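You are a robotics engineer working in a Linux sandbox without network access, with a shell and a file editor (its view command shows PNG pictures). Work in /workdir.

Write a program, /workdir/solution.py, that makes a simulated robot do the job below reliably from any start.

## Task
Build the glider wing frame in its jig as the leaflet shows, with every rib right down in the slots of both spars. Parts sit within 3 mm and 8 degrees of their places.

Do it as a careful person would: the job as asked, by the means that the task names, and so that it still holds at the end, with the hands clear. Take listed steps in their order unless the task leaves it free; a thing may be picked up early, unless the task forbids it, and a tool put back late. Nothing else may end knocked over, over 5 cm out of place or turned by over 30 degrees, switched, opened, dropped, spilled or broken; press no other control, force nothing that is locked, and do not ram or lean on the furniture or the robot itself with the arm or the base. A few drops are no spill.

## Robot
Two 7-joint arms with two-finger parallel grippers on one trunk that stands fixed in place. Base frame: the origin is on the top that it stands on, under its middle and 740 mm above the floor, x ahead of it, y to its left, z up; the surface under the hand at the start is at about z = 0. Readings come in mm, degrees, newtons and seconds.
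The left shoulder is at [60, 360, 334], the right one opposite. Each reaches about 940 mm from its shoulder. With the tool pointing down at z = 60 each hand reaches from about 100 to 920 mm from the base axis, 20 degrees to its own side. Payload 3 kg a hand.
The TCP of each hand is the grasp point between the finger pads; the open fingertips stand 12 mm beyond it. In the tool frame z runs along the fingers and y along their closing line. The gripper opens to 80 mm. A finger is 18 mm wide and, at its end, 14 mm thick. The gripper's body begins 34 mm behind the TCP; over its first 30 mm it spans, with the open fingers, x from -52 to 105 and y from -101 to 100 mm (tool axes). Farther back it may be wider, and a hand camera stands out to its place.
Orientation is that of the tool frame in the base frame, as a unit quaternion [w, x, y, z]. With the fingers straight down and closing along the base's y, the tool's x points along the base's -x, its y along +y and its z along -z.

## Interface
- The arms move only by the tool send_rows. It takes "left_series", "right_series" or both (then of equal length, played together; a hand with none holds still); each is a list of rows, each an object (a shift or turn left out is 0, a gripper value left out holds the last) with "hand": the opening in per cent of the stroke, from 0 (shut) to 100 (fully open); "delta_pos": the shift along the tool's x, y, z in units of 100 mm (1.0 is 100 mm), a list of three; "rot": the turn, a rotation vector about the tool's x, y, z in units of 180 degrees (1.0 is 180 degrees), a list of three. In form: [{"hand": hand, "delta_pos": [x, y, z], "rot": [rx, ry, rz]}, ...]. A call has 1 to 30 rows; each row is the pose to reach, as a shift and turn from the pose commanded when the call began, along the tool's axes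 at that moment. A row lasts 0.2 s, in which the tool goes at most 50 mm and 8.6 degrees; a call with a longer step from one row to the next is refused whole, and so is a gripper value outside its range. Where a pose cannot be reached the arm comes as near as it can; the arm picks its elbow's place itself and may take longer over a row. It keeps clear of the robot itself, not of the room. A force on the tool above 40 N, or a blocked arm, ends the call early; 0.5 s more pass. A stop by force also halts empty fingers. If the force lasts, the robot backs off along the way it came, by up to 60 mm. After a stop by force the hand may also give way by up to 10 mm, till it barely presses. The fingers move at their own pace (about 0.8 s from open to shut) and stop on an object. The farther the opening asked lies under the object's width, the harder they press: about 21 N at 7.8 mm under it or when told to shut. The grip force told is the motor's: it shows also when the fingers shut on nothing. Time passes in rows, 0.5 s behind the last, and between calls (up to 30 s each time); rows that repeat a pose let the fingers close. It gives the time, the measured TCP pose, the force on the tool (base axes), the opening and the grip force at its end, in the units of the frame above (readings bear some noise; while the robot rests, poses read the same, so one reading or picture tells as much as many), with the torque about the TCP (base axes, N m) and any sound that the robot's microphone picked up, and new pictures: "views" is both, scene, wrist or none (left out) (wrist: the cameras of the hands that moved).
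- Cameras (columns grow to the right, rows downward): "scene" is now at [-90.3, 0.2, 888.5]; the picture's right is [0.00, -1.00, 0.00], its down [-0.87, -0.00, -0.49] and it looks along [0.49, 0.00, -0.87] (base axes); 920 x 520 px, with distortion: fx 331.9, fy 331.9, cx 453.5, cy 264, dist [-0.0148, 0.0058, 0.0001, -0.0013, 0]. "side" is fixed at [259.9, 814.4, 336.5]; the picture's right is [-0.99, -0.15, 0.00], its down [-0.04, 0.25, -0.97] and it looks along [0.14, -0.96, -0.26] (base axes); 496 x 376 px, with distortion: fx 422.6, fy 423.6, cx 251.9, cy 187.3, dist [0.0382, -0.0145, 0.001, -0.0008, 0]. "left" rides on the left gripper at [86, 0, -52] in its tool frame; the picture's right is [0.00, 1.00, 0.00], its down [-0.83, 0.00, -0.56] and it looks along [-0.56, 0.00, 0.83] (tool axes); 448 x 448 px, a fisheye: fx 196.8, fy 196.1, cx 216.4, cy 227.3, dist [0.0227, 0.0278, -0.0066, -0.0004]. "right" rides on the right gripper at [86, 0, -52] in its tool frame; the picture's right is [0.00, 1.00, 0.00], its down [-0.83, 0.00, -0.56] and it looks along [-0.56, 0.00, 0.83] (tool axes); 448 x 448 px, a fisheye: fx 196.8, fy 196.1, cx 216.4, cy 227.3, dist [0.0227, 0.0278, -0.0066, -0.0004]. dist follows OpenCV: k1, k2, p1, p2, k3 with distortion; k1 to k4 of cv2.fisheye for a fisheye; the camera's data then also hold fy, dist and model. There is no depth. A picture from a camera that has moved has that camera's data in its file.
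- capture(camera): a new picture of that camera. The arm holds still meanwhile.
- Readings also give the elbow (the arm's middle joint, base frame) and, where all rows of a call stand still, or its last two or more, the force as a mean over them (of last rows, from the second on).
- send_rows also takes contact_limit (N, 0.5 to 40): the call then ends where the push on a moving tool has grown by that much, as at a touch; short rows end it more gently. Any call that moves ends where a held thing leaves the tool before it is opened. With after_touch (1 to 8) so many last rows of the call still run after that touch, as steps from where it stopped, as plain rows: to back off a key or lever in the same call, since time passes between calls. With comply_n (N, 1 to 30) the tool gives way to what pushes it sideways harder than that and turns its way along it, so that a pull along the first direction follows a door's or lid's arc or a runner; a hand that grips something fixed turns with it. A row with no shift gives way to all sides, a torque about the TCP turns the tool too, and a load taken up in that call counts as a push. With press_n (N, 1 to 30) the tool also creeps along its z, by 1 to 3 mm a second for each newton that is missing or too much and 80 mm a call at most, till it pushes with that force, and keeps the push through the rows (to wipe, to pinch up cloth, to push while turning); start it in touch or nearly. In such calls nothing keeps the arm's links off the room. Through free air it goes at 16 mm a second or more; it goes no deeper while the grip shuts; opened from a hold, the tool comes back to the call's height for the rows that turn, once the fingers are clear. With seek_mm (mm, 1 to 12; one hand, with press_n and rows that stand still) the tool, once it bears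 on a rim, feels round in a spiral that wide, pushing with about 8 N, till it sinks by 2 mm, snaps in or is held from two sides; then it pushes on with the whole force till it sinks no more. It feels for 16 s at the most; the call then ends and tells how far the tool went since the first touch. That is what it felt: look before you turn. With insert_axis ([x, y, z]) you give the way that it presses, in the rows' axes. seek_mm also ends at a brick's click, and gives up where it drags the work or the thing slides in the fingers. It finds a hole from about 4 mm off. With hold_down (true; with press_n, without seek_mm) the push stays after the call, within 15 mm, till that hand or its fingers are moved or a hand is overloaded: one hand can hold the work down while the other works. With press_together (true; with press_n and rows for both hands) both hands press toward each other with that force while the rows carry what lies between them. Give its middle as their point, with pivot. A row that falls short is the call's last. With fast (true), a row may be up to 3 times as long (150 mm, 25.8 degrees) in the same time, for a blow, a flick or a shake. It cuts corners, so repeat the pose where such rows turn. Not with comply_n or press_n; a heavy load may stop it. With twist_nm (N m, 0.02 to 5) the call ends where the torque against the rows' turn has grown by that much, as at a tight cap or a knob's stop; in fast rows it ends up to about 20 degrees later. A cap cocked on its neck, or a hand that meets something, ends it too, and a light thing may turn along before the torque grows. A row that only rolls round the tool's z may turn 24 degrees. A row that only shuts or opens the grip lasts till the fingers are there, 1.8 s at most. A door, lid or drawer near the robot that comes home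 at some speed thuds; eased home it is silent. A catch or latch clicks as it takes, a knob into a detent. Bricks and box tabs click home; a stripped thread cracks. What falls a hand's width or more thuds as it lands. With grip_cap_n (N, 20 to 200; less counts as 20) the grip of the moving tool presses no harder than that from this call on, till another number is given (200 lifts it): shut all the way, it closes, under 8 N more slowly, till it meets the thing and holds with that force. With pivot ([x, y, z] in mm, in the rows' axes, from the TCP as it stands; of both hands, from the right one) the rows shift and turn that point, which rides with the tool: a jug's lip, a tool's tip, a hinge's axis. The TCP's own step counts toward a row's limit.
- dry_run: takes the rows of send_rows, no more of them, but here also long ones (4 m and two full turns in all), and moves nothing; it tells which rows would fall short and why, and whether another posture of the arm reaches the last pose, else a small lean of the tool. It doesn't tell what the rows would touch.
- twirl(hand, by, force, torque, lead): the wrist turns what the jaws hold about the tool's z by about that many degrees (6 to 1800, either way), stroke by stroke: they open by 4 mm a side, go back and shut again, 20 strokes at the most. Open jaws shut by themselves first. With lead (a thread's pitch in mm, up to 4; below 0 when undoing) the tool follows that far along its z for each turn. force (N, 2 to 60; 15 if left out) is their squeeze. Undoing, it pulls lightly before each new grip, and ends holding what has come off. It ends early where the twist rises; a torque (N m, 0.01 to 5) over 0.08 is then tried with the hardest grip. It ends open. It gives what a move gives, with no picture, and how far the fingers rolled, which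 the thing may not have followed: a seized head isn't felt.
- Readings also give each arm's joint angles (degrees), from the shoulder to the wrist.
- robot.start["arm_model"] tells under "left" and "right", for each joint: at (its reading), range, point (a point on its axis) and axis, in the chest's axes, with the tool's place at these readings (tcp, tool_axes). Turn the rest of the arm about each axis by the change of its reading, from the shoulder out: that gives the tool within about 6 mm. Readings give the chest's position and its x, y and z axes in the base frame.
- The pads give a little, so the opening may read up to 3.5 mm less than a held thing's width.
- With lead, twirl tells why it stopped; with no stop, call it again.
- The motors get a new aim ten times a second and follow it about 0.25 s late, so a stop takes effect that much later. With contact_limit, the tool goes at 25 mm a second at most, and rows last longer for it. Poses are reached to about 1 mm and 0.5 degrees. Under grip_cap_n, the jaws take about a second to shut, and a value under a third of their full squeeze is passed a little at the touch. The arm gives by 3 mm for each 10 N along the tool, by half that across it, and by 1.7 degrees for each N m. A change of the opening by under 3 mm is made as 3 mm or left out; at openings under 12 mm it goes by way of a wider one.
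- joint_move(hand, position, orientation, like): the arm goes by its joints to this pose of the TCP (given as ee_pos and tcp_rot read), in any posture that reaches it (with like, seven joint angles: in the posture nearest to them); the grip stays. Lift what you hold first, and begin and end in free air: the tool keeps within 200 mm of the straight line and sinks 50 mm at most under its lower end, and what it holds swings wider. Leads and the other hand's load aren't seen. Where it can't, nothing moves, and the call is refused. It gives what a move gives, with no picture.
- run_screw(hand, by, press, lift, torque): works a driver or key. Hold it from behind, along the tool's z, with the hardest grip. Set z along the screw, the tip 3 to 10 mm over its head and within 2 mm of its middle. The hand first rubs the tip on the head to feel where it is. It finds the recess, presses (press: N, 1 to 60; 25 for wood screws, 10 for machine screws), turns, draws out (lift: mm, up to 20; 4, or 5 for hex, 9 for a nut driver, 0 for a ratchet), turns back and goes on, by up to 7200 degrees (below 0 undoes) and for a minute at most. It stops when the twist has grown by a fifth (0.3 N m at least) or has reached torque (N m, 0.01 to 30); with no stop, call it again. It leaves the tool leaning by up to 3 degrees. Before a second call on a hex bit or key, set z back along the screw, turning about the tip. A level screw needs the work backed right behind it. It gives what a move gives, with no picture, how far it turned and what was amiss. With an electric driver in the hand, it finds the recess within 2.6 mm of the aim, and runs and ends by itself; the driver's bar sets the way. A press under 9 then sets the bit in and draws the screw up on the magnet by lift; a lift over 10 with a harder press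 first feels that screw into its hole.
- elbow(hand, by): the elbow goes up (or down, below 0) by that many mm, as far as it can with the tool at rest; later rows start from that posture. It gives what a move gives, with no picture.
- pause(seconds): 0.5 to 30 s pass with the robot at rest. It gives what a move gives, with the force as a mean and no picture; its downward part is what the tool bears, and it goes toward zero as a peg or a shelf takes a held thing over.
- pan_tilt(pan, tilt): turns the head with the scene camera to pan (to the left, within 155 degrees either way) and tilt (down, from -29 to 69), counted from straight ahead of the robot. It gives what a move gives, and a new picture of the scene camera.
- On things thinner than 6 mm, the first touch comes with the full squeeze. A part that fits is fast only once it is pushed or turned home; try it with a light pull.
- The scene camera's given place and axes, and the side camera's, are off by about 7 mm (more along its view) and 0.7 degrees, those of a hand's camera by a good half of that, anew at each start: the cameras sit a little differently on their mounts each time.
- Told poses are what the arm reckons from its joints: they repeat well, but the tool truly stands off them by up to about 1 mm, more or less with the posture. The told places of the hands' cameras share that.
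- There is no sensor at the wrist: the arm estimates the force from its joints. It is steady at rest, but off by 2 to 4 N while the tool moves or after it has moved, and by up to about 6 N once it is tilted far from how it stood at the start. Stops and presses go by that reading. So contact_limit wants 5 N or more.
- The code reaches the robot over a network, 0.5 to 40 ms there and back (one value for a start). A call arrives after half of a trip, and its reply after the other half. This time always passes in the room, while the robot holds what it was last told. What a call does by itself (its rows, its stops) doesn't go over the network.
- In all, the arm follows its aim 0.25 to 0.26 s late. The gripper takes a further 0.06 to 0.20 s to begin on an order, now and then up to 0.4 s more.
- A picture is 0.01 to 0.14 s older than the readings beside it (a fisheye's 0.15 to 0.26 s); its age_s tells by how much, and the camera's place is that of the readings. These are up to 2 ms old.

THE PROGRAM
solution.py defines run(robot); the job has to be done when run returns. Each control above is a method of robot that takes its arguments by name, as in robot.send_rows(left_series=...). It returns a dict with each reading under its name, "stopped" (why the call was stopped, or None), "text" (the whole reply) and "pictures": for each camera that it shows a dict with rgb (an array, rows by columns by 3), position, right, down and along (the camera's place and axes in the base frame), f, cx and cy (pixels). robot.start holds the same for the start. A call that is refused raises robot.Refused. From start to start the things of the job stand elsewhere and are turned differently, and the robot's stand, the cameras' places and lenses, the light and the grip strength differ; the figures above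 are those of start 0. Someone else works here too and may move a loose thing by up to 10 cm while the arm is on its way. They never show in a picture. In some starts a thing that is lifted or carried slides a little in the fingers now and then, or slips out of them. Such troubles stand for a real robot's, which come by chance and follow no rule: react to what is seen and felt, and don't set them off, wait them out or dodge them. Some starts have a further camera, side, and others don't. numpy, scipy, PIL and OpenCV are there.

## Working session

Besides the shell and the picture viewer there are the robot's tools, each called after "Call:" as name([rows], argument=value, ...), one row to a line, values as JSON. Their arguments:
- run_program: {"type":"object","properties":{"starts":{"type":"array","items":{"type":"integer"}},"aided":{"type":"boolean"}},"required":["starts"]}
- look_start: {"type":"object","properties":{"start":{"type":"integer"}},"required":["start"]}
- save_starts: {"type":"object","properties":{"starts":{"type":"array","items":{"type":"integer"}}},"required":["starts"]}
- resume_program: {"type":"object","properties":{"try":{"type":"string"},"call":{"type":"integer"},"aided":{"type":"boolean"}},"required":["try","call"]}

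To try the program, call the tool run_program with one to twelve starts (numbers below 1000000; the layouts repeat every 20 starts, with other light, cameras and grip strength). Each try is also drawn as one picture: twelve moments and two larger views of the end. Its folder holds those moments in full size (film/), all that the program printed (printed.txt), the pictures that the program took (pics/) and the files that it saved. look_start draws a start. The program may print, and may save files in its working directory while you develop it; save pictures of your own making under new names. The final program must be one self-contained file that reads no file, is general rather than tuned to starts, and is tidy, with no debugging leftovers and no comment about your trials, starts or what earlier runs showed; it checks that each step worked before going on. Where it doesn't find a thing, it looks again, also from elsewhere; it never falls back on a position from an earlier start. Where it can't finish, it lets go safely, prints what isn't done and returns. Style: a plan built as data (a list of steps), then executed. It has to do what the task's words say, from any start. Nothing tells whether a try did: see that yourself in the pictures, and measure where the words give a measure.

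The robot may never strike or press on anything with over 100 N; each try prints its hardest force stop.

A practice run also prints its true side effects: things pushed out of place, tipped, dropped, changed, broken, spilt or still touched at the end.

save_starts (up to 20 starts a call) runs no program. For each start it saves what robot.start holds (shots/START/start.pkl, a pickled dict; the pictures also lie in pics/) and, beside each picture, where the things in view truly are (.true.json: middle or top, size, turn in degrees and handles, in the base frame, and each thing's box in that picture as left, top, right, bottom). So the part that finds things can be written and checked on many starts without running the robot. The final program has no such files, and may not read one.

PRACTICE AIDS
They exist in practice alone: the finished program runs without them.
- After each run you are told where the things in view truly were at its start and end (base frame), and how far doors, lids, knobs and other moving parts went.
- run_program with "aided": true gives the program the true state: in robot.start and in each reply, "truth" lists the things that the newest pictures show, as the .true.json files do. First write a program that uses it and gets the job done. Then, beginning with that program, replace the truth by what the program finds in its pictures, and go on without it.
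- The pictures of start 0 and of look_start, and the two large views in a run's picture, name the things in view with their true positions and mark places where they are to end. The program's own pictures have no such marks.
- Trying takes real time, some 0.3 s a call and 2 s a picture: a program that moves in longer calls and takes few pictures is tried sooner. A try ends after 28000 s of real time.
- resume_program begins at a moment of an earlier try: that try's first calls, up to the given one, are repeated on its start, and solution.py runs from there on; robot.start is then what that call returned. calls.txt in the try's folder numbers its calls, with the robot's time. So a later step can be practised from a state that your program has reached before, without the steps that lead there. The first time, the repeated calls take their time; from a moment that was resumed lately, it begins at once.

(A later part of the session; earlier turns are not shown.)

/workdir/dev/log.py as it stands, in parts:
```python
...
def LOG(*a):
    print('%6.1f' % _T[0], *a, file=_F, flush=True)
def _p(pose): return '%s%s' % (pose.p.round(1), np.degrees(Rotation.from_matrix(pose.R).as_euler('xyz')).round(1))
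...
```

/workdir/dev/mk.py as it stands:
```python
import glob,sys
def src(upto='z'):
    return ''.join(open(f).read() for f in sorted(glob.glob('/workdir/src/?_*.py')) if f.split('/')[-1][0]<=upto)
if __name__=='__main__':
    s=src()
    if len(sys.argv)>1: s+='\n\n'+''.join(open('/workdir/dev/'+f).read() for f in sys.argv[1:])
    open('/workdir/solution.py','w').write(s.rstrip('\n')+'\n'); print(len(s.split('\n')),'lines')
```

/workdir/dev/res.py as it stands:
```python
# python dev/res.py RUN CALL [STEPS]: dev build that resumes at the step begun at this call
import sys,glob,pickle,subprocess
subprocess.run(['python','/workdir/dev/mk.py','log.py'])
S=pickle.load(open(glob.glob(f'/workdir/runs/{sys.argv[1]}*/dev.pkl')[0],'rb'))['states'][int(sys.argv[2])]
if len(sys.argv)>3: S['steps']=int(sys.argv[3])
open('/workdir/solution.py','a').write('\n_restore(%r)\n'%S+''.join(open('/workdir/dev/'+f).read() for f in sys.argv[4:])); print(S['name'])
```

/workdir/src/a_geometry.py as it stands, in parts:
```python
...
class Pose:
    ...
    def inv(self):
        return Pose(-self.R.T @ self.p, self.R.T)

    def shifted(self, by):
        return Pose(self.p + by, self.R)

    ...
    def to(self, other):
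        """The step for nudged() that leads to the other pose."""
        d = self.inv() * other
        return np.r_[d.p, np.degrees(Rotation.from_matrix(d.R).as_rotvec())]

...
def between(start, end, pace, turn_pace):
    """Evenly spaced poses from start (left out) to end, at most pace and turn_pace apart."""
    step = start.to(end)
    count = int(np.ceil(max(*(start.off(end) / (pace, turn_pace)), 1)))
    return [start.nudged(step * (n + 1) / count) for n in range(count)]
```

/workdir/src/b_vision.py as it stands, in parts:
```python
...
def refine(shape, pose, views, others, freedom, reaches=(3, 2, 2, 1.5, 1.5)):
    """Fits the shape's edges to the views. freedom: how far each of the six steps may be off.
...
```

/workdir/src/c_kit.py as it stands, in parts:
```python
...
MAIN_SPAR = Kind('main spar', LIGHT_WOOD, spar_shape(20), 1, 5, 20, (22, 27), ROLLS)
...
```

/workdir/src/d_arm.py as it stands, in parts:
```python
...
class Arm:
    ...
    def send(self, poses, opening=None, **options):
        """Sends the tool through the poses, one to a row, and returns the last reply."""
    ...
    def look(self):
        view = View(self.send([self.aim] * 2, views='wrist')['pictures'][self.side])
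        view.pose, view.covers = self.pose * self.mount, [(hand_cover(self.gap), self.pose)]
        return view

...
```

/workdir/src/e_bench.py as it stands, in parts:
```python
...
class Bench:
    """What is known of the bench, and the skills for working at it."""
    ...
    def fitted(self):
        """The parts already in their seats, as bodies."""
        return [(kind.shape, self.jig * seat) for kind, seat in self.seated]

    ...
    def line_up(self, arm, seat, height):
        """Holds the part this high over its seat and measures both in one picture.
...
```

```bash
cd /workdir && awk '/STEP left white/,/STEP right blue/' runs/036_start19/log.txt | grep -v "press\|share 0.[0-5]" | cut -c1-170; cat > dev/x1.py <<'E'

def _ins(self, arm, seat, clear, depth, good, force):
    home = self.line_up(arm, seat, clear + 8); kind = arm.kind; h0 = arm.held; f0 = arm.push
    for h in (22, 19, 16, 13, 10, 8, 6, 4):
        arm.send(between(arm.aim, home.shifted(h * Z), 1.5, 8))
        view = arm.look(); frame = self.fitted()
        pose, share = refine(kind.shape, arm.pose * arm.held, [view], frame, (1, 0.4, 0.7, 0.5, 1, 0.3)); arm.held = arm.pose.inv() * pose
        sp, s2 = refine(MAIN_SPAR.shape, self.jig * self.seated[1][1], [view], [(kind.shape, pose)] + frame[2:], (0.5, 1, 0.1, 3, 0.1, 0.2))
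        LOG('XX', h, 'F %.0f' % (arm.push - f0), 'tool', (arm.pose.p - home.p).round(1), 'held', h0.to(arm.held).round(1), '%.2f' % share, 'rib', _p(pose), 'spar@10', sp((0, 0, 10)).round(1), 'tilt %.1f' % np.degrees(sp.R[0, 2]))
    raise SystemExit
Bench.insert = _ins
E
python dev/res.py 036_start19 $(grep "STEP left white" runs/036_start19/log.txt | sed 's/.*call \([0-9]*\).*/\1/') 1 x1.py; grep STEP runs/036_start19/log.txt | grep rib
```

```text
 399.9 STEP left white rib into both spars call 287 cpu 24
 407.8     refine white rib v [28] [ 333.1 -309.6    8.2][-0.1 -0.  -0.9] step [-0.05  0.07 -0.04 -0.09 -0.04 -0.06] share 0.88
 407.8     grasp ('[ 333.1 -309.6   38.2][ 0.  14.  -0.9]', 20)
 414.4     refine white rib v [29] [ 333.  -311.4    8.2][-0.1 -0.  -0.9] step [-0.   -0.13 -0.   -0.03 -0.    0.01] share 0.89
 414.4     grasp ('[ 333.  -311.4   38.2][ 0.  14.  -0.9]', 20)
 421.5   took white rib gap 5.6 slip [-0.05  0.    0.05  0.   -0.01  0.  ] call 297
 427.6     refine white rib v [30] [254.9  34.5  36.6][ 0.3 -6.3 -0.6] step [-0.07 -0.26 -0.17  0.25 -0.11 -0.34] share 0.76
 427.6     refine white rib v [30] [249.   34.7  40.3][  0.1 -13.3  -0.3] step [-0.16 -0.11  0.21  0.09 -0.09 -0.05] share 0.60
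 427.6   home [252.4  33.9  39.1][-0.3  8.1 -0.4] gap 5.6 call 300
 438.7    !! moved wing rib [296.0, -25.0, 24.0] -90.0 -> [294.0, -25.0, 26.0] -90.0 1
 455.6    !! moved main spar [256.0, -55.0, 19.0] -90.0 -> [255.0, -56.0, 19.0] -90.0 0
 465.7    !! moved main spar [255.0, -56.0, 19.0] -90.0 -> [255.0, -56.0, 53.0] -90.0 4
 465.7    !! moved wing rib [295.0, -85.0, 26.0] -90.0 -> [295.0, -86.0, 59.0] -90.0 4
 465.7    !! moved wing rib [291.0, -145.0, 24.0] -90.0 -> [291.0, -146.0, 50.0] -90.0 2
 465.7    !! moved wing rib [294.0, -25.0, 26.0] -90.0 -> [295.0, -26.0, 61.0] -90.0 4
 466.4    !! moved wing rib [295.0, -26.0, 61.0] -90.0 -> [294.0, -25.0, 64.0] -90.0 4
 468.0    !! moved main spar [255.0, -56.0, 53.0] -90.0 -> [255.0, -54.0, 32.0] -90.0 3
 468.0    !! moved wing rib [295.0, -86.0, 59.0] -90.0 -> [294.0, -84.0, 38.0] -90.0 3
 468.0    !! moved wing rib [291.0, -146.0, 50.0] -90.0 -> [291.0, -144.0, 31.0] -90.0 2
 468.0    !! moved wing rib [294.0, -25.0, 64.0] -90.0 -> [294.0, -24.0, 40.0] -90.0 3
 468.9     refine white rib v [31] [254.3  34.6  37.1][-0.  -5.9 -0.6] step [-0.04  0.04  0.06 -0.02 -0.07 -0.33] share 0.74
 468.9     refine white rib v [31] [257.2  34.5  37.7][-0.1 -9.9 -0.4] step [-0.1   0.   -0.05 -0.02  0.18 -0.13] share 0.77
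 468.9   home [251.8  35.1  39. ][-0.3  8.2  0.2] gap 5.6 call 344
 470.1    !! moved main spar [255.0, -54.0, 32.0] -90.0 -> [255.0, -55.0, 27.0] -90.0 3
 470.1    !! moved wing rib [294.0, -84.0, 38.0] -90.0 -> [295.0, -85.0, 33.0] -90.0 3
 470.1    !! moved wing rib [291.0, -144.0, 31.0] -90.0 -> [291.0, -145.0, 26.0] -90.0 2
 470.1    !! moved wing rib [294.0, -24.0, 40.0] -90.0 -> [295.0, -25.0, 35.0] -90.0 3
 472.0    !! moved main spar [255.0, -55.0, 27.0] -90.0 -> [255.0, -55.0, 23.0] -90.0 2
 472.0    !! moved wing rib [295.0, -85.0, 33.0] -90.0 -> [294.0, -85.0, 30.0] -90.0 2
 472.0    !! moved wing rib [295.0, -25.0, 35.0] -90.0 -> [294.0, -25.0, 31.0] -90.0 2
 473.8    !! moved main spar [255.0, -55.0, 23.0] -90.0 -> [255.0, -55.0, 19.0] -90.0 0
 473.8    !! moved wing rib [294.0, -25.0, 31.0] -90.0 -> [294.0, -25.0, 27.0] -90.0 2
 483.4    !! moved wing rib [294.0, -85.0, 30.0] -90.0 -> [295.0, -85.0, 27.0] -90.0 2
 506.0    !! moved main spar [255.0, -55.0, 19.0] -90.0 -> [255.0, -55.0, 55.0] -90.0 3
 506.0    !! moved wing rib [295.0, -85.0, 27.0] -90.0 -> [294.0, -85.0, 62.0] -90.0 4
 506.0    !! moved wing rib [291.0, -145.0, 26.0] -90.0 -> [291.0, -145.0, 55.0] -90.0 2
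 506.0    !! moved wing rib [294.0, -25.0, 27.0] -90.0 -> [294.0, -25.0, 63.0] -90.0 3
 508.2    !! moved main spar [255.0, -55.0, 55.0] -90.0 -> [255.0, -53.0, 31.0] -90.0 4
 508.2    !! moved wing rib [294.0, -85.0, 62.0] -90.0 -> [294.0, -84.0, 38.0] -90.0 4
 508.2    !! moved wing rib [291.0, -145.0, 55.0] -90.0 -> [291.0, -144.0, 30.0] -90.0 3
 508.2    !! moved wing rib [294.0, -25.0, 63.0] -90.0 -> [295.0, -24.0, 39.0] -90.0 4
 509.1     refine white rib v [32] [255.3  35.5  37.5][ 0.1 -6.  -0.7] step [ 0.43 -0.08  0.34  0.   -0.03 -0.14] share 0.82
 509.1     refine white rib v [32] [255.9  35.4  37.7][ 0.1 -3.9 -0.7] step [-0.17 -0.11 -0.29 -0.01  0.14 -0.21] share 0.90
 509.1   home [249.9  34.9  38.2][-0.3  6.2  0.3] gap 5.6 call 387
 510.6    !! moved main spar [255.0, -53.0, 31.0] -90.0 -> [254.0, -55.0, 26.0] -90.0 4
 510.6    !! moved wing rib [294.0, -84.0, 38.0] -90.0 -> [293.0, -86.0, 35.0] -90.0 5
 510.6    !! moved wing rib [295.0, -24.0, 39.0] -90.0 -> [293.0, -26.0, 35.0] -90.0 4
 512.5    !! moved main spar [254.0, -55.0, 26.0] -90.0 -> [254.0, -54.0, 23.0] -90.0 3
 512.5    !! moved wing rib [293.0, -86.0, 35.0] -90.0 -> [293.0, -85.0, 32.0] -90.0 5
 512.5    !! moved wing rib [291.0, -144.0, 30.0] -90.0 -> [290.0, -144.0, 27.0] -90.0 3
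 512.5    !! moved wing rib [293.0, -26.0, 35.0] -90.0 -> [294.0, -25.0, 32.0] -90.0 3
 513.4    !! moved wing rib [294.0, -25.0, 32.0] -90.0 -> [294.0, -25.0, 29.0] -90.0 3
 514.3    !! moved main spar [254.0, -54.0, 23.0] -90.0 -> [254.0, -55.0, 20.0] -90.0 3
 515.2    !! moved wing rib [293.0, -85.0, 32.0] -90.0 -> [294.0, -85.0, 28.0] -90.0 3
 515.2    !! moved wing rib [290.0, -144.0, 27.0] -90.0 -> [291.0, -145.0, 24.0] -90.0 1
 515.2    !! moved wing rib [294.0, -25.0, 29.0] -90.0 -> [294.0, -25.0, 26.0] -90.0 1
 578.6 STEP right blue rib into both spars call 454 cpu 28
1303 lines
left white rib into both spars
 132.5 STEP right orange rib into both spars call 77 cpu 14
 216.1 STEP left orange rib into both spars call 141 cpu 18
 321.1 STEP right white rib into both spars call 228 cpu 21
 399.9 STEP left white rib into both spars call 287 cpu 24
 578.6 STEP right blue rib into both spars call 454 cpu 28
 663.5 STEP left blue rib into both spars call 517 cpu 31
 768.3 STEP every rib right down call 598 cpu 34
```

```bash
cd /workdir; ls runs | tail -5; cat dev/x1.py; cat src/e_bench.py
```

```text
035_start8
036_start1
036_start12
036_start14
036_start19

def _ins(self, arm, seat, clear, depth, good, force):
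    home = self.line_up(arm, seat, clear + 8); kind = arm.kind; h0 = arm.held; f0 = arm.push
    for h in (22, 19, 16, 13, 10, 8, 6, 4):
        arm.send(between(arm.aim, home.shifted(h * Z), 1.5, 8))
        view = arm.look(); frame = self.fitted()
        pose, share = refine(kind.shape, arm.pose * arm.held, [view], frame, (1, 0.4, 0.7, 0.5, 1, 0.3)); arm.held = arm.pose.inv() * pose
        sp, s2 = refine(MAIN_SPAR.shape, self.jig * self.seated[1][1], [view], [(kind.shape, pose)] + frame[2:], (0.5, 1, 0.1, 3, 0.1, 0.2))
        LOG('XX', h, 'F %.0f' % (arm.push - f0), 'tool', (arm.pose.p - home.p).round(1), 'held', h0.to(arm.held).round(1), '%.2f' % share, 'rib', _p(pose), 'spar@10', sp((0, 0, 10)).round(1), 'tilt %.1f' % np.degrees(sp.R[0, 2]))
    raise SystemExit
Bench.insert = _ins
# ---------------------------------------------------------------- finding, taking and fitting parts

HEAD_TURNS = [(0, 0), (18, -4), (-18, -4), (0, -12)]
SEARCH = [(0, 0), (-1.5, 0), (1.5, 0), (0, 1.5), (0, -1.5), (-2.8, 0), (2.8, 0)]


@dataclass
class Grasp:
    """How to take a part: the tool's pose, the way up from there, and the part's pose in the tool."""
    tool: Pose
    up: np.ndarray
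    held: Pose
    opening: float

    @property
    def ready(self):
        return self.tool.shifted(45 * self.up)


class Bench:
    """What is known of the bench, and the skills for working at it."""

    def __init__(self, robot):
        self.robot = robot
        self.left, self.right = Arm(robot, 'left'), Arm(robot, 'right')
        self.head_error = Pose()
        self.jig = self.leaflet = None
        self.loose = {kind: [] for kind in KINDS}
        self.seated, self.emptied = [], []
        self.last_arm = self.left

    # -- what stands where

    def fitted(self):
        """The parts already in their seats, as bodies."""
        return [(kind.shape, self.jig * seat) for kind, seat in self.seated]

    def fixed(self):
        return [(JIG_SHAPE, self.jig), (LEAFLET_SHAPE, self.leaflet)] + self.fitted()

    def lookalikes(self):
        """What has the colours of loose parts but is none."""
        return [(JIG_RIM, self.jig), (LEAFLET_SHAPE, self.leaflet)] + self.fitted()

    def is_seated(self, seat):
        return any(seat is other for _, other in self.seated)

    def missing(self, kind):
        return kind.count - sum(other is kind for other, _ in self.seated)

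    def bodies(self, without=None):
        """All that can hide a part or be knocked, but for the loose part with the pose without."""
        loose = [(kind.shape, pose) for kind, poses in self.loose.items() for pose in poses[:self.missing(kind)] if pose is not without]
        return self.fixed() + loose

    def room(self, arm, tool, points, bodies):
        """How far these points of the tool stay from everything, up to 20 mm; less where the pose strains the arm."""
        return min(clearance(tool(points), bodies + [(KEEP_OUT, self.jig)]), 20 - 10 * arm.strain(tool))

    # -- moving about

    def travel(self, arm, goal, opening=None):
        """Takes the hand to the goal by the first of several ways that keeps clear, else by the clearest."""
        def raised(pose):
            return pose.shifted(max(0, 120 - pose.p[2]) * Z)

        def in_aisle(pose):
            return raised(pose).shifted((175 - self.jig.inv()(pose.p)[0]) * self.jig.R @ X)

        start, bodies = arm.aim, self.bodies()
        points = np.r_[HAND_POINTS, finger_points(max(arm.gap, opening or 0))[::5]]
        if arm.kind:
            points = np.r_[points, arm.held(arm.kind.shape.points[::3])]
        halfway = Pose((in_aisle(start).p + in_aisle(goal).p) / 2, attitude((heading(start) + heading(goal)) / 2))
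        enough = min(self.room(arm, pose, points, bodies) for pose in (start, goal)) - 1
        best = (-np.inf, None)
        for way in ([goal], [raised(start), raised(goal), goal], [raised(start), in_aisle(start), halfway, in_aisle(goal), raised(goal), goal]):
            room = min(self.room(arm, pose, points, bodies) for a, b in zip([start] + way, way) for pose in between(a, b, 25, 15))
            best = max(best, (room, way), key=lambda option: option[0])
            if room >= enough:
                break
        arm.move(*best[1], pace=30 if arm.kind else 45, opening=opening)

    def parking(self, arm):
        return self.jig * Pose((265, 340 * arm.sign, 250), attitude())

    def park(self, *arms):
        for arm in arms:
            if arm.aim.off(self.parking(arm))[0] > 10:
                self.travel(arm, self.parking(arm))
            arm.unwind()

    def draw_back(self):
        """Takes both hands from where they began, first toward the robot and then to the sides."""
        for arm in (self.left, self.right):
            arm.move(arm.aim.shifted((min(0, 500 - arm.aim.p[0]), 0, 20)), self.parking(arm), opening=22)

    # -- the head's camera

    def head_views(self, first=0):
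        """Pictures from the head, each time turned another way."""
        middle = self.jig((150, 0, 0)) if self.jig else 400 * X
        for pan, tilt in HEAD_TURNS[first:] + HEAD_TURNS[:first]:
            reply = self.robot.pan_tilt(pan=float(np.degrees(np.arctan2(middle[1], middle[0] + 90)) + pan), tilt=62 + tilt)
            view = View(reply['pictures']['scene'])
            view.pose = view.pose * self.head_error
            yield view

    def spot_jig(self):
        """A view from the head that shows the jig, and the jig's pose in it."""
        for view in self.head_views():
            for _, rough in sweep([view], GREEN, JIG_PATTERN, [], (450, 0), 400, 3, np.arange(-90, 90, 1.5), (BOARD_HEIGHT,))[:2]:
                pose, share = fit_lines(JIG_LINES, rough, [view], [], (5, 5, 0, 0, 0, 2), np.zeros(6), (3, 2))
                if share > 0.45:
                    return view, pose
        raise Trouble('the jig is not to be seen')

    def find_jig(self):
        self.jig = self.spot_jig()[1]

    def find_leaflet(self):
        for view in self.head_views():
            for score, pose in sweep([view], INK, LEAFLET_PATTERN, [(JIG_SHAPE, self.jig)], (550, 0), 300, 2, range(-45, 46))[:1]:
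                if score > 0.45:
                    self.leaflet = pose
                    return
        raise Trouble('the leaflet is not to be seen')

    def calibrate_head(self):
        """Corrects the head's camera till it sees the jig where the hands' cameras do."""
        view, seen = self.spot_jig()
        told, view.pose = view.pose, self.jig * seen.inv() * view.pose
        fit_lines(JIG_LINES, self.jig, [view], [], np.zeros(6), (7, 7, 10, 0.5, 0.5, 0.5), (2, 2))
        self.head_error = self.head_error * told.inv() * view.pose

    def take_stock(self, attempt=0):
        """Lists for each kind the places where such a part is seen, the likeliest first.

        Later attempts look with the head turned another way, and with the hands' cameras.
        """
        views = [next(self.head_views(attempt % len(HEAD_TURNS)))]
        if attempt > 1:
            views += [self.left.look(), self.right.look()]
        masks = self.lookalikes() if attempt else self.fixed()
        for kind in filter(self.missing, KINDS):
            yaws, lifts = np.arange(-90, 90 if kind.reversible else 270, 1.5), (0 if kind is SADDLE else 8,)
            peaks = [peak for view in views for peak in sweep([view], kind.paint, kind.pattern, masks, self.jig((170, 0, 0)), 430, 3, yaws, lifts)]
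            self.loose[kind] = []
            for score, pose in sorted(peaks, key=lambda peak: -peak[0]):
                taken = [(kind.shape, other) for other in self.loose[kind]] + [(KEEP_OUT, self.jig)]
                if score > 0.3 and clearance(pose([kind.middle]), taken) > 10:
                    self.loose[kind].append(pose if abs(pose.yaw) <= 90 else kind.turned(pose, 180))

    # -- the hands' cameras

    def calibrate(self, side):
        """Shows the jig's lines to a hand's camera from several sides: this fixes both the camera and the jig."""
        arm = getattr(self, side)
        for height in (90, 125):
            views = []
            for yaw, pitch in ((-55, 25), (0, 14), (90, 28), (90, -15)):
                R = attitude(-arm.sign * yaw, pitch)
                self.travel(arm, self.jig * Pose((45, 0, height) + turn(Z, -arm.sign * yaw) @ (pitch + 20, 0, 0), R))
                views.append(arm.look())
            yaws = self.jig.yaw + np.arange(-4, 4.1, 0.5)
            for _, rough in sweep(views, GREEN, JIG_PATTERN, [], self.jig.p, 50, 1.5, yaws, (BOARD_HEIGHT,))[:1]:
                pose, share = fit_lines(JIG_LINES, rough, views, [], (10, 10, 2, 0, 0, 2), (4, 4, 4, 0.5, 0.5, 0.5), (12, 6, 3, 2))
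                if share > 0.6:
                    arm.mount = arm.pose.inv() * views[-1].pose
                    if arm is self.left:
                        self.jig = Pose((*pose.p[:2], BOARD_HEIGHT), pose.R)
                    arm.correct(self.jig.p - pose.p)
                    self.park(arm)
                    return
        raise Trouble(f"the {side} hand's camera does not make out the jig's lines")

    def viewpoint(self, arm, kind, pose):
        """A pose of the tool from which its camera sees the whole part, from above and from one side."""
        points, bodies, cover = np.r_[HAND_POINTS, finger_points(arm.gap)[::5]], self.bodies(), hand_cover(arm.gap)
        part, options = pose(kind.shape.points[::7]), []
        for yaw, pitch, bearing, height in itertools.product(range(0, 360, 45), (0, 14), (0, 180, 45, 135, 225, 315), (140, 175)):
            R = attitude(pose.yaw + yaw, pitch)
            tool = Pose(pose(kind.middle + 75 * turn(Z, bearing) @ Y) + height * Z - R @ arm.mount.p, R)
            camera = tool * arm.mount
            seen = (unit(part - camera.p) @ camera.R[:, 2] > 0.55) & ~hidden(part, camera.p, [(cover, tool)])
            cost = 30 * (1 - seen.mean()) + 0.03 * (height - 140) + 4 * bool(bearing % 180)
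            cost += 0.01 * arm.twist(tool) + 0.005 * np.linalg.norm(tool.p - self.jig((100, 0, 0)))
            options.append((self.room(arm, tool, points, bodies) - cost, tool))
        merit, tool = max(options, key=lambda option: option[0])
        if merit < 0:
            raise Trouble(f'there is no room to look at the {kind.name}')
        return tool

    def match(self, kind, pose, views, others):
        """Fits an upright part that stands within a few mm of the pose. Returns its pose and how well it fits."""
        yaw = 600 / kind.length
        for spans, blur in (((8, 5, 7, 0, 0, yaw), 1.5), ((3, 1.5, 2.5, 0, 0, yaw / 3), 1), ((12, 0, 0, 0, 0, 0), 1)):
            pose = align(kind.painted, kind.paint, pose, views, others + [(kind.shape, pose)], spans, blur)
        return refine(kind.shape, pose, views, others, (2, 2, 2, 0.5, 0.2, 2))

    def recognise(self, kind, view, near, others):
        """The pose of the part that the view shows within a hand's width or so of the place near, or None."""
        yaws = np.arange(0, 180 if kind.reversible else 360, 1.0)
        peaks = sweep([view], kind.paint, kind.pattern, self.lookalikes(), near(kind.middle), 170, 2, yaws, (0, 8))[:2]
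        turns = (0, 90) if kind is SADDLE else (0,) if kind.reversible else (0, 180)
        fits = [self.match(kind, kind.turned(start, yaw), [view], others) for start in [near] + [peak for _, peak in peaks] for yaw in turns]
        pose, share = max(fits, key=lambda fit: fit[1])
        return pose if share > 0.5 else None

    def confirm(self, kind, view, pose, others):
        """Corrects the part's place across and its turn in a view along it. Returns its pose and how well it fits."""
        pose = align(kind.painted, kind.paint, pose, [view], others + [(kind.shape, pose)], (0, 2, 0, 0, 0, 150 / kind.length))
        return refine(kind.shape, pose, [view], others, (0.2, 2, 0.1, 0.5, 0.1, 2))

    # -- taking a part

    def plan_grasp(self, arm, kind, pose, others, seat=None, least=0.25):
        """The grasp with enough room, both here and at the seat, that leans least; None if there is none."""
        options = []
        for way, (rank, (pitch, roll)), opening in itertools.product(kind.twins(pose), enumerate(kind.leans), kind.openings):
            held = Pose(kind.grip * Z, attitude(0, pitch)).inv()
            tipped = Pose(way.p + kind.width / 2 * abs(np.sin(np.radians(roll))) * Z, turn(Z, way.yaw) @ turn(X, roll))
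            grasp = Grasp(tipped * held.inv(), tipped.R @ Z, held, opening)
            hand = min(self.room(arm, tool, HAND_POINTS, others) for tool in (grasp.tool, grasp.ready))
            if seat:
                hand = min(hand, self.room(arm, self.seat_for(arm, kind, seat, held) * held.inv(), HAND_POINTS, self.fixed()))
            fingers = clearance(grasp.tool(finger_points(opening)), others + [(kind.shape, pose)])
            room = min(hand / 10, fingers / 2.5, 1)
            options.append((room - 0.005 * rank - 1e-4 * arm.twist(grasp.tool), grasp))
        merit, grasp = max(options, key=lambda option: option[0])
        return grasp if merit > least else None

    def seat_for(self, arm, kind, seat, held):
        """The part's pose in its seat, the way round that suits the arm."""
        return min(kind.twins(self.jig * seat), key=lambda pose: arm.twist(pose * held.inv()))

    def pick(self, kind, seat):
        """Takes a loose part of the kind and returns the arm that holds it.

        Of two ribs it takes the one across the jig from the seat. A place where the hand finds nothing is struck off.
        """
        self.park(self.left, self.right)
        places = self.loose[kind]
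        for _ in range(8):
            if not places:
                break
            index = min(range(len(places[:self.missing(kind)])), key=lambda n: self.jig.inv()(places[n].p)[1] * seat.p[1])
            rough, others = places[index], self.bodies(without=places[index])
            arm = self.right if self.jig.inv()(rough(kind.middle))[1] < -150 else self.left
            self.park(self.left if arm is self.right else self.right)
            self.travel(arm, self.viewpoint(arm, kind, rough), kind.openings[0])
            places[index] = pose = self.recognise(kind, arm.look(), rough, others)
            if not pose:
                del places[index]
                continue
            if np.linalg.norm(pose(kind.middle) - rough(kind.middle)) > 40:
                continue
            grasp = self.plan_grasp(arm, kind, pose, others, seat)
            if not grasp:
                places[index] = self.set_aside(arm, kind, pose, others, seat)
                continue
            self.travel(arm, grasp.ready, grasp.opening)
            pose, share = self.confirm(kind, arm.look(), pose, others)
            grasp = self.plan_grasp(arm, kind, pose, others, seat)
            if share > 0.35 and grasp:
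                places[index] = pose
                self.take(arm, kind, grasp)
                self.emptied.append((kind.shape, places.pop(index)))
                return arm
        raise Trouble(f'no {kind.name} is to be found')

    def take(self, arm, kind, grasp, play=1.5):
        """Closes the fingers on the part, which may lie askew by play mm between them, and lifts it."""
        self.travel(arm, grasp.ready, grasp.opening)
        arm.move(grasp.tool, pace=10, contact_limit=12)
        arm.grip(0)
        if not -3 < arm.gap - kind.width < play:
            arm.grip(grasp.opening)
            raise Trouble(f'the fingers have missed the {kind.name}')
        slip = grasp.held.to(arm.pose.inv() * grasp.tool * grasp.held)
        arm.kind, arm.held, arm.source = kind, grasp.held.nudged(slip * (1, 0, 1, 0, 1, 0)), grasp
        arm.move(arm.aim.shifted(15 * grasp.up), pace=5)
        arm.move(grasp.ready, pace=15)

    def set_down(self, arm, pose, up=Z):
        """Lowers the held part into the pose, or till it touches, and lets go."""
        home = pose * arm.held.inv()
        self.travel(arm, home.shifted(45 * up))
        arm.send(between(arm.aim, home.shifted(15 * up), 10, 8) + between(home.shifted(15 * up), home, 2, 8), contact_limit=10)
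        self.let_go(arm, arm.source.opening, 45 * up)

    def let_go(self, arm, opening, away):
        arm.kind = None
        arm.grip(opening)
        arm.move(arm.aim.shifted(2 * unit(away)), arm.aim.shifted(away), pace=15)

    def set_aside(self, arm, kind, pose, others, seat):
        """Moves the saddle, held by its ends, to the nearest place with room to take it properly. Returns that place."""
        holds = (pose * Pose(R=turn(Z, 90 + skew)) for skew in (0, 15, -15, 28, -28, 40, -40) if kind is SADDLE)
        grasp = next(filter(None, (self.plan_grasp(arm, SADDLE_BY_ENDS, hold, others, least=0.75) for hold in holds)), None)
        moves = sorted(itertools.product(range(-200, 1, 25), range(-75, 76, 25), range(-60, 61, 30)), key=np.linalg.norm)
        for dx, dy, yaw in moves if grasp else ():
            place = Pose(pose.p + self.jig.R @ (dx, dy, 0), turn(Z, yaw) @ pose.R)
            tool = place * pose.inv() * grasp.tool
            if (self.room(arm, tool, HAND_POINTS, others) > 12 and clearance(place(kind.shape.points[::3]), others + self.emptied) > 20
                    and all(self.plan_grasp(arm, kind, kind.turned(place, skew), others, seat, 0.9) for skew in (-12, 12))):
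                self.take(arm, SADDLE_BY_ENDS, grasp, play=20)
                self.set_down(arm, tool * arm.held)
                return place
        raise Trouble(f'there is no room to take the {kind.name}')

    # -- fitting a part

    def line_up(self, arm, seat, height):
        """Holds the part this high over its seat and measures both in one picture.

        Returns the pose in which the tool has the part in its seat.
        """
        kind, frame = arm.kind, self.fitted()
        seat = self.jig.inv() * self.seat_for(arm, kind, seat, arm.held)
        over = (self.jig * seat * arm.held.inv()).shifted(height * Z)
        self.travel(arm, over.shifted(25 * Z))
        arm.move(over, pace=10, contact_limit=12)
        view = arm.look()
        expected, freedom = arm.pose * arm.held, (1, 0.4, 0.7, 0.5, 1, 0.3)
        slid = align(kind.painted, kind.paint, expected, [view], [(kind.shape, expected)], (9, 0, 6, 0, 7, 0))
        (pose, share), (other, other_share) = (refine(kind.shape, start, [view], frame, freedom) for start in (expected, slid))
        pose = other if other_share > share + 0.06 else pose
        arm.held = arm.pose.inv() * pose
        jig = self.jig
        if len(frame) >= 2:
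            jig, _ = refine(joined([(kind.shape, at) for kind, at in self.seated]), jig, [view], [(kind.shape, pose)], (1, 1, 0.3, 0, 0, 0.2))
        return jig * seat * arm.held.inv()

    def insert(self, arm, seat, clear, depth, good, force):
        """Lowers the held part from the height clear toward depth, and feels about where it sticks above good."""
        for _ in range(3):
            home, height = self.line_up(arm, seat, clear + 8), clear + 2
            for offset in SEARCH:
                spot = home.shifted(self.jig.R @ (*offset, 0))
                arm.send(between(arm.aim, spot.shifted(height * Z), 3, 8) + [spot.shifted(height * Z)])
                height = arm.press(spot, depth, force)
                if height < good:
                    return
            arm.send(between(arm.aim, home.shifted((clear + 30) * Z), 5, 8))
        raise Trouble(f'the {arm.kind.name} does not go into its seat')

    def lay(self, kind, seat, clear, force):
        """Fits a spar, the tube or the saddle, which goes home while it is held."""
        if not self.is_seated(seat):
            arm = self.pick(kind, seat)
            self.insert(arm, seat, clear, -3, 1.5, force)
            self.seated.append((kind, seat))
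            self.let_go(arm, max(13, 1.6 * kind.width), 50 * Z)
            self.last_arm = arm
        return self.check(self.last_arm, kind, seat)

    def slot_in(self, kind, seat):
        """Fits a rib: held nose down, it is started in the main spar's slot, and then pressed home."""
        if not self.is_seated(seat):
            arm = self.pick(kind, seat)
            self.insert(arm, seat * Pose(R=turn(Y, -6)), 20, 5.5, 6.8, 18)
            self.seated.append((kind, seat))
            self.let_go(arm, 13, 20 * Z)
            self.last_arm = arm
        self.press_home(self.last_arm, kind, seat, 13)

    def press_home(self, arm, kind, seat, proud):
        """Presses a rib, which stands up to proud mm high, into both spars in turn with one fingertip."""
        outline = kind.shape.points[:, ::2]

        def press(x, above, goal, force):
            under = outline[np.abs(outline[:, 0] - x) < 9]
            tips = self.jig * seat * Pose((x, 5.5, (under[:, 1] + np.tan(np.radians(10)) * (under[:, 0] - x)).max()), attitude(0, 10))
            home = tips.nudged((0, 0, -12, 0, 0, 0))
            over = Pose((*home.p[:2], BOARD_HEIGHT + outline[:, 1].max() + 12 + proud + 8), home.R)
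            if arm.aim.off(over)[0] > 100:
                self.travel(arm, over.shifted(20 * Z), 0)
            arm.move(over, pace=25, opening=0)
            arm.move(home.shifted((above + 2) * Z), pace=4)
            height = arm.press(home, goal, force)
            arm.move(over, pace=10)
            return height

        rear = press(REAR_AT, proud, 2.5, 20) if proud > 5 else proud
        main = min(proud, 6)
        for force in (20, 28, 32):
            main = press(-5, main + 1, -3, force)
            rear = press(REAR_AT, rear + 1, -3, force)
            if max(main, rear) < 1.4:
                break
        arm.move(arm.aim.shifted(30 * Z))
        if not all(-2 < height < 2.2 for height in (main, rear)):
            raise Trouble(f'the {kind.name} stands {main:.1f} mm high at the main spar and {rear:.1f} mm at the rear one')

    def press_ribs(self):
        """Feels that each rib is still right down, and presses it again."""
        self.park(self.right)
        for kind, seat in sorted((part for part in self.seated if not part[0].reversible), key=lambda part: part[1].p[1]):
            self.press_home(self.left, kind, seat, 4)

    def check(self, arm, kind, seat):
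        """Looks whether a fitted part is in its seat, and returns how far along itself it is off."""
        pose = self.jig * seat
        self.travel(arm, self.viewpoint(arm, kind, pose))
        view, others = arm.look(), [(other.shape, self.jig * at) for other, at in self.seated if at is not seat]
        start = align(kind.painted, kind.paint, pose, [view], others + [(kind.shape, pose)], (25 if kind is TUBE else 5, 0, 0, 0, 0, 0))
        seen, share = refine(kind.shape, start, [view], others, (2, 0.7, 0.5, 1, 0.3, 0.3))
        off = np.abs(pose.to(seen))
        if share < 0.35 or (off > (30 if kind is TUBE else 3, 3, 3, 8, 3, 3)).any():
            self.seated.remove((kind, seat))
            raise Trouble(f'the {kind.name} is not in its seat')
        return pose.to(seen)[0]

    def lay_tube(self, kind, seat, **fit):
        """Lays the tube in the notches, and slides it along them till it stands out alike at both ends."""
        off, held = self.lay(kind, seat, **fit), Pose(kind.grip * Z, attitude()).inv()
        arm = self.last_arm
        tool = self.seat_for(arm, kind, seat, held) * held.inv()
        for _ in range(3):
            if abs(off) < 1.3:
                break
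            self.travel(arm, tool.shifted(45 * Z), 13)
            arm.move(tool, pace=10, contact_limit=12)
            arm.grip(0)
            arm.move(tool.shifted(-off * (self.jig * seat).R @ X), pace=2)
            self.let_go(arm, 13, 50 * Z)
            off = self.check(arm, kind, seat)
        if abs(off) > 2:
            raise Trouble(f'the {kind.name} lies {abs(off):.1f} mm off the middle')

    def hands_clear(self):
        """Puts back what a hand still holds, lifts the hands off the work and parks them."""
        for arm in (self.left, self.right):
            if arm.aim.p[2] < 90:
                arm.move(arm.aim.shifted(2 * Z), arm.aim.shifted(-35 * arm.aim.R @ Z), pace=6)
            if arm.kind:
                self.set_down(arm, arm.source.tool * arm.source.held, arm.source.up)
            self.park(arm)

    def recover(self, attempt):
        """Makes ready for another attempt: hands clear, and a fresh look at where the parts are."""
        if self.jig:
            self.hands_clear()
        if self.leaflet:
            self.take_stock(attempt)
```

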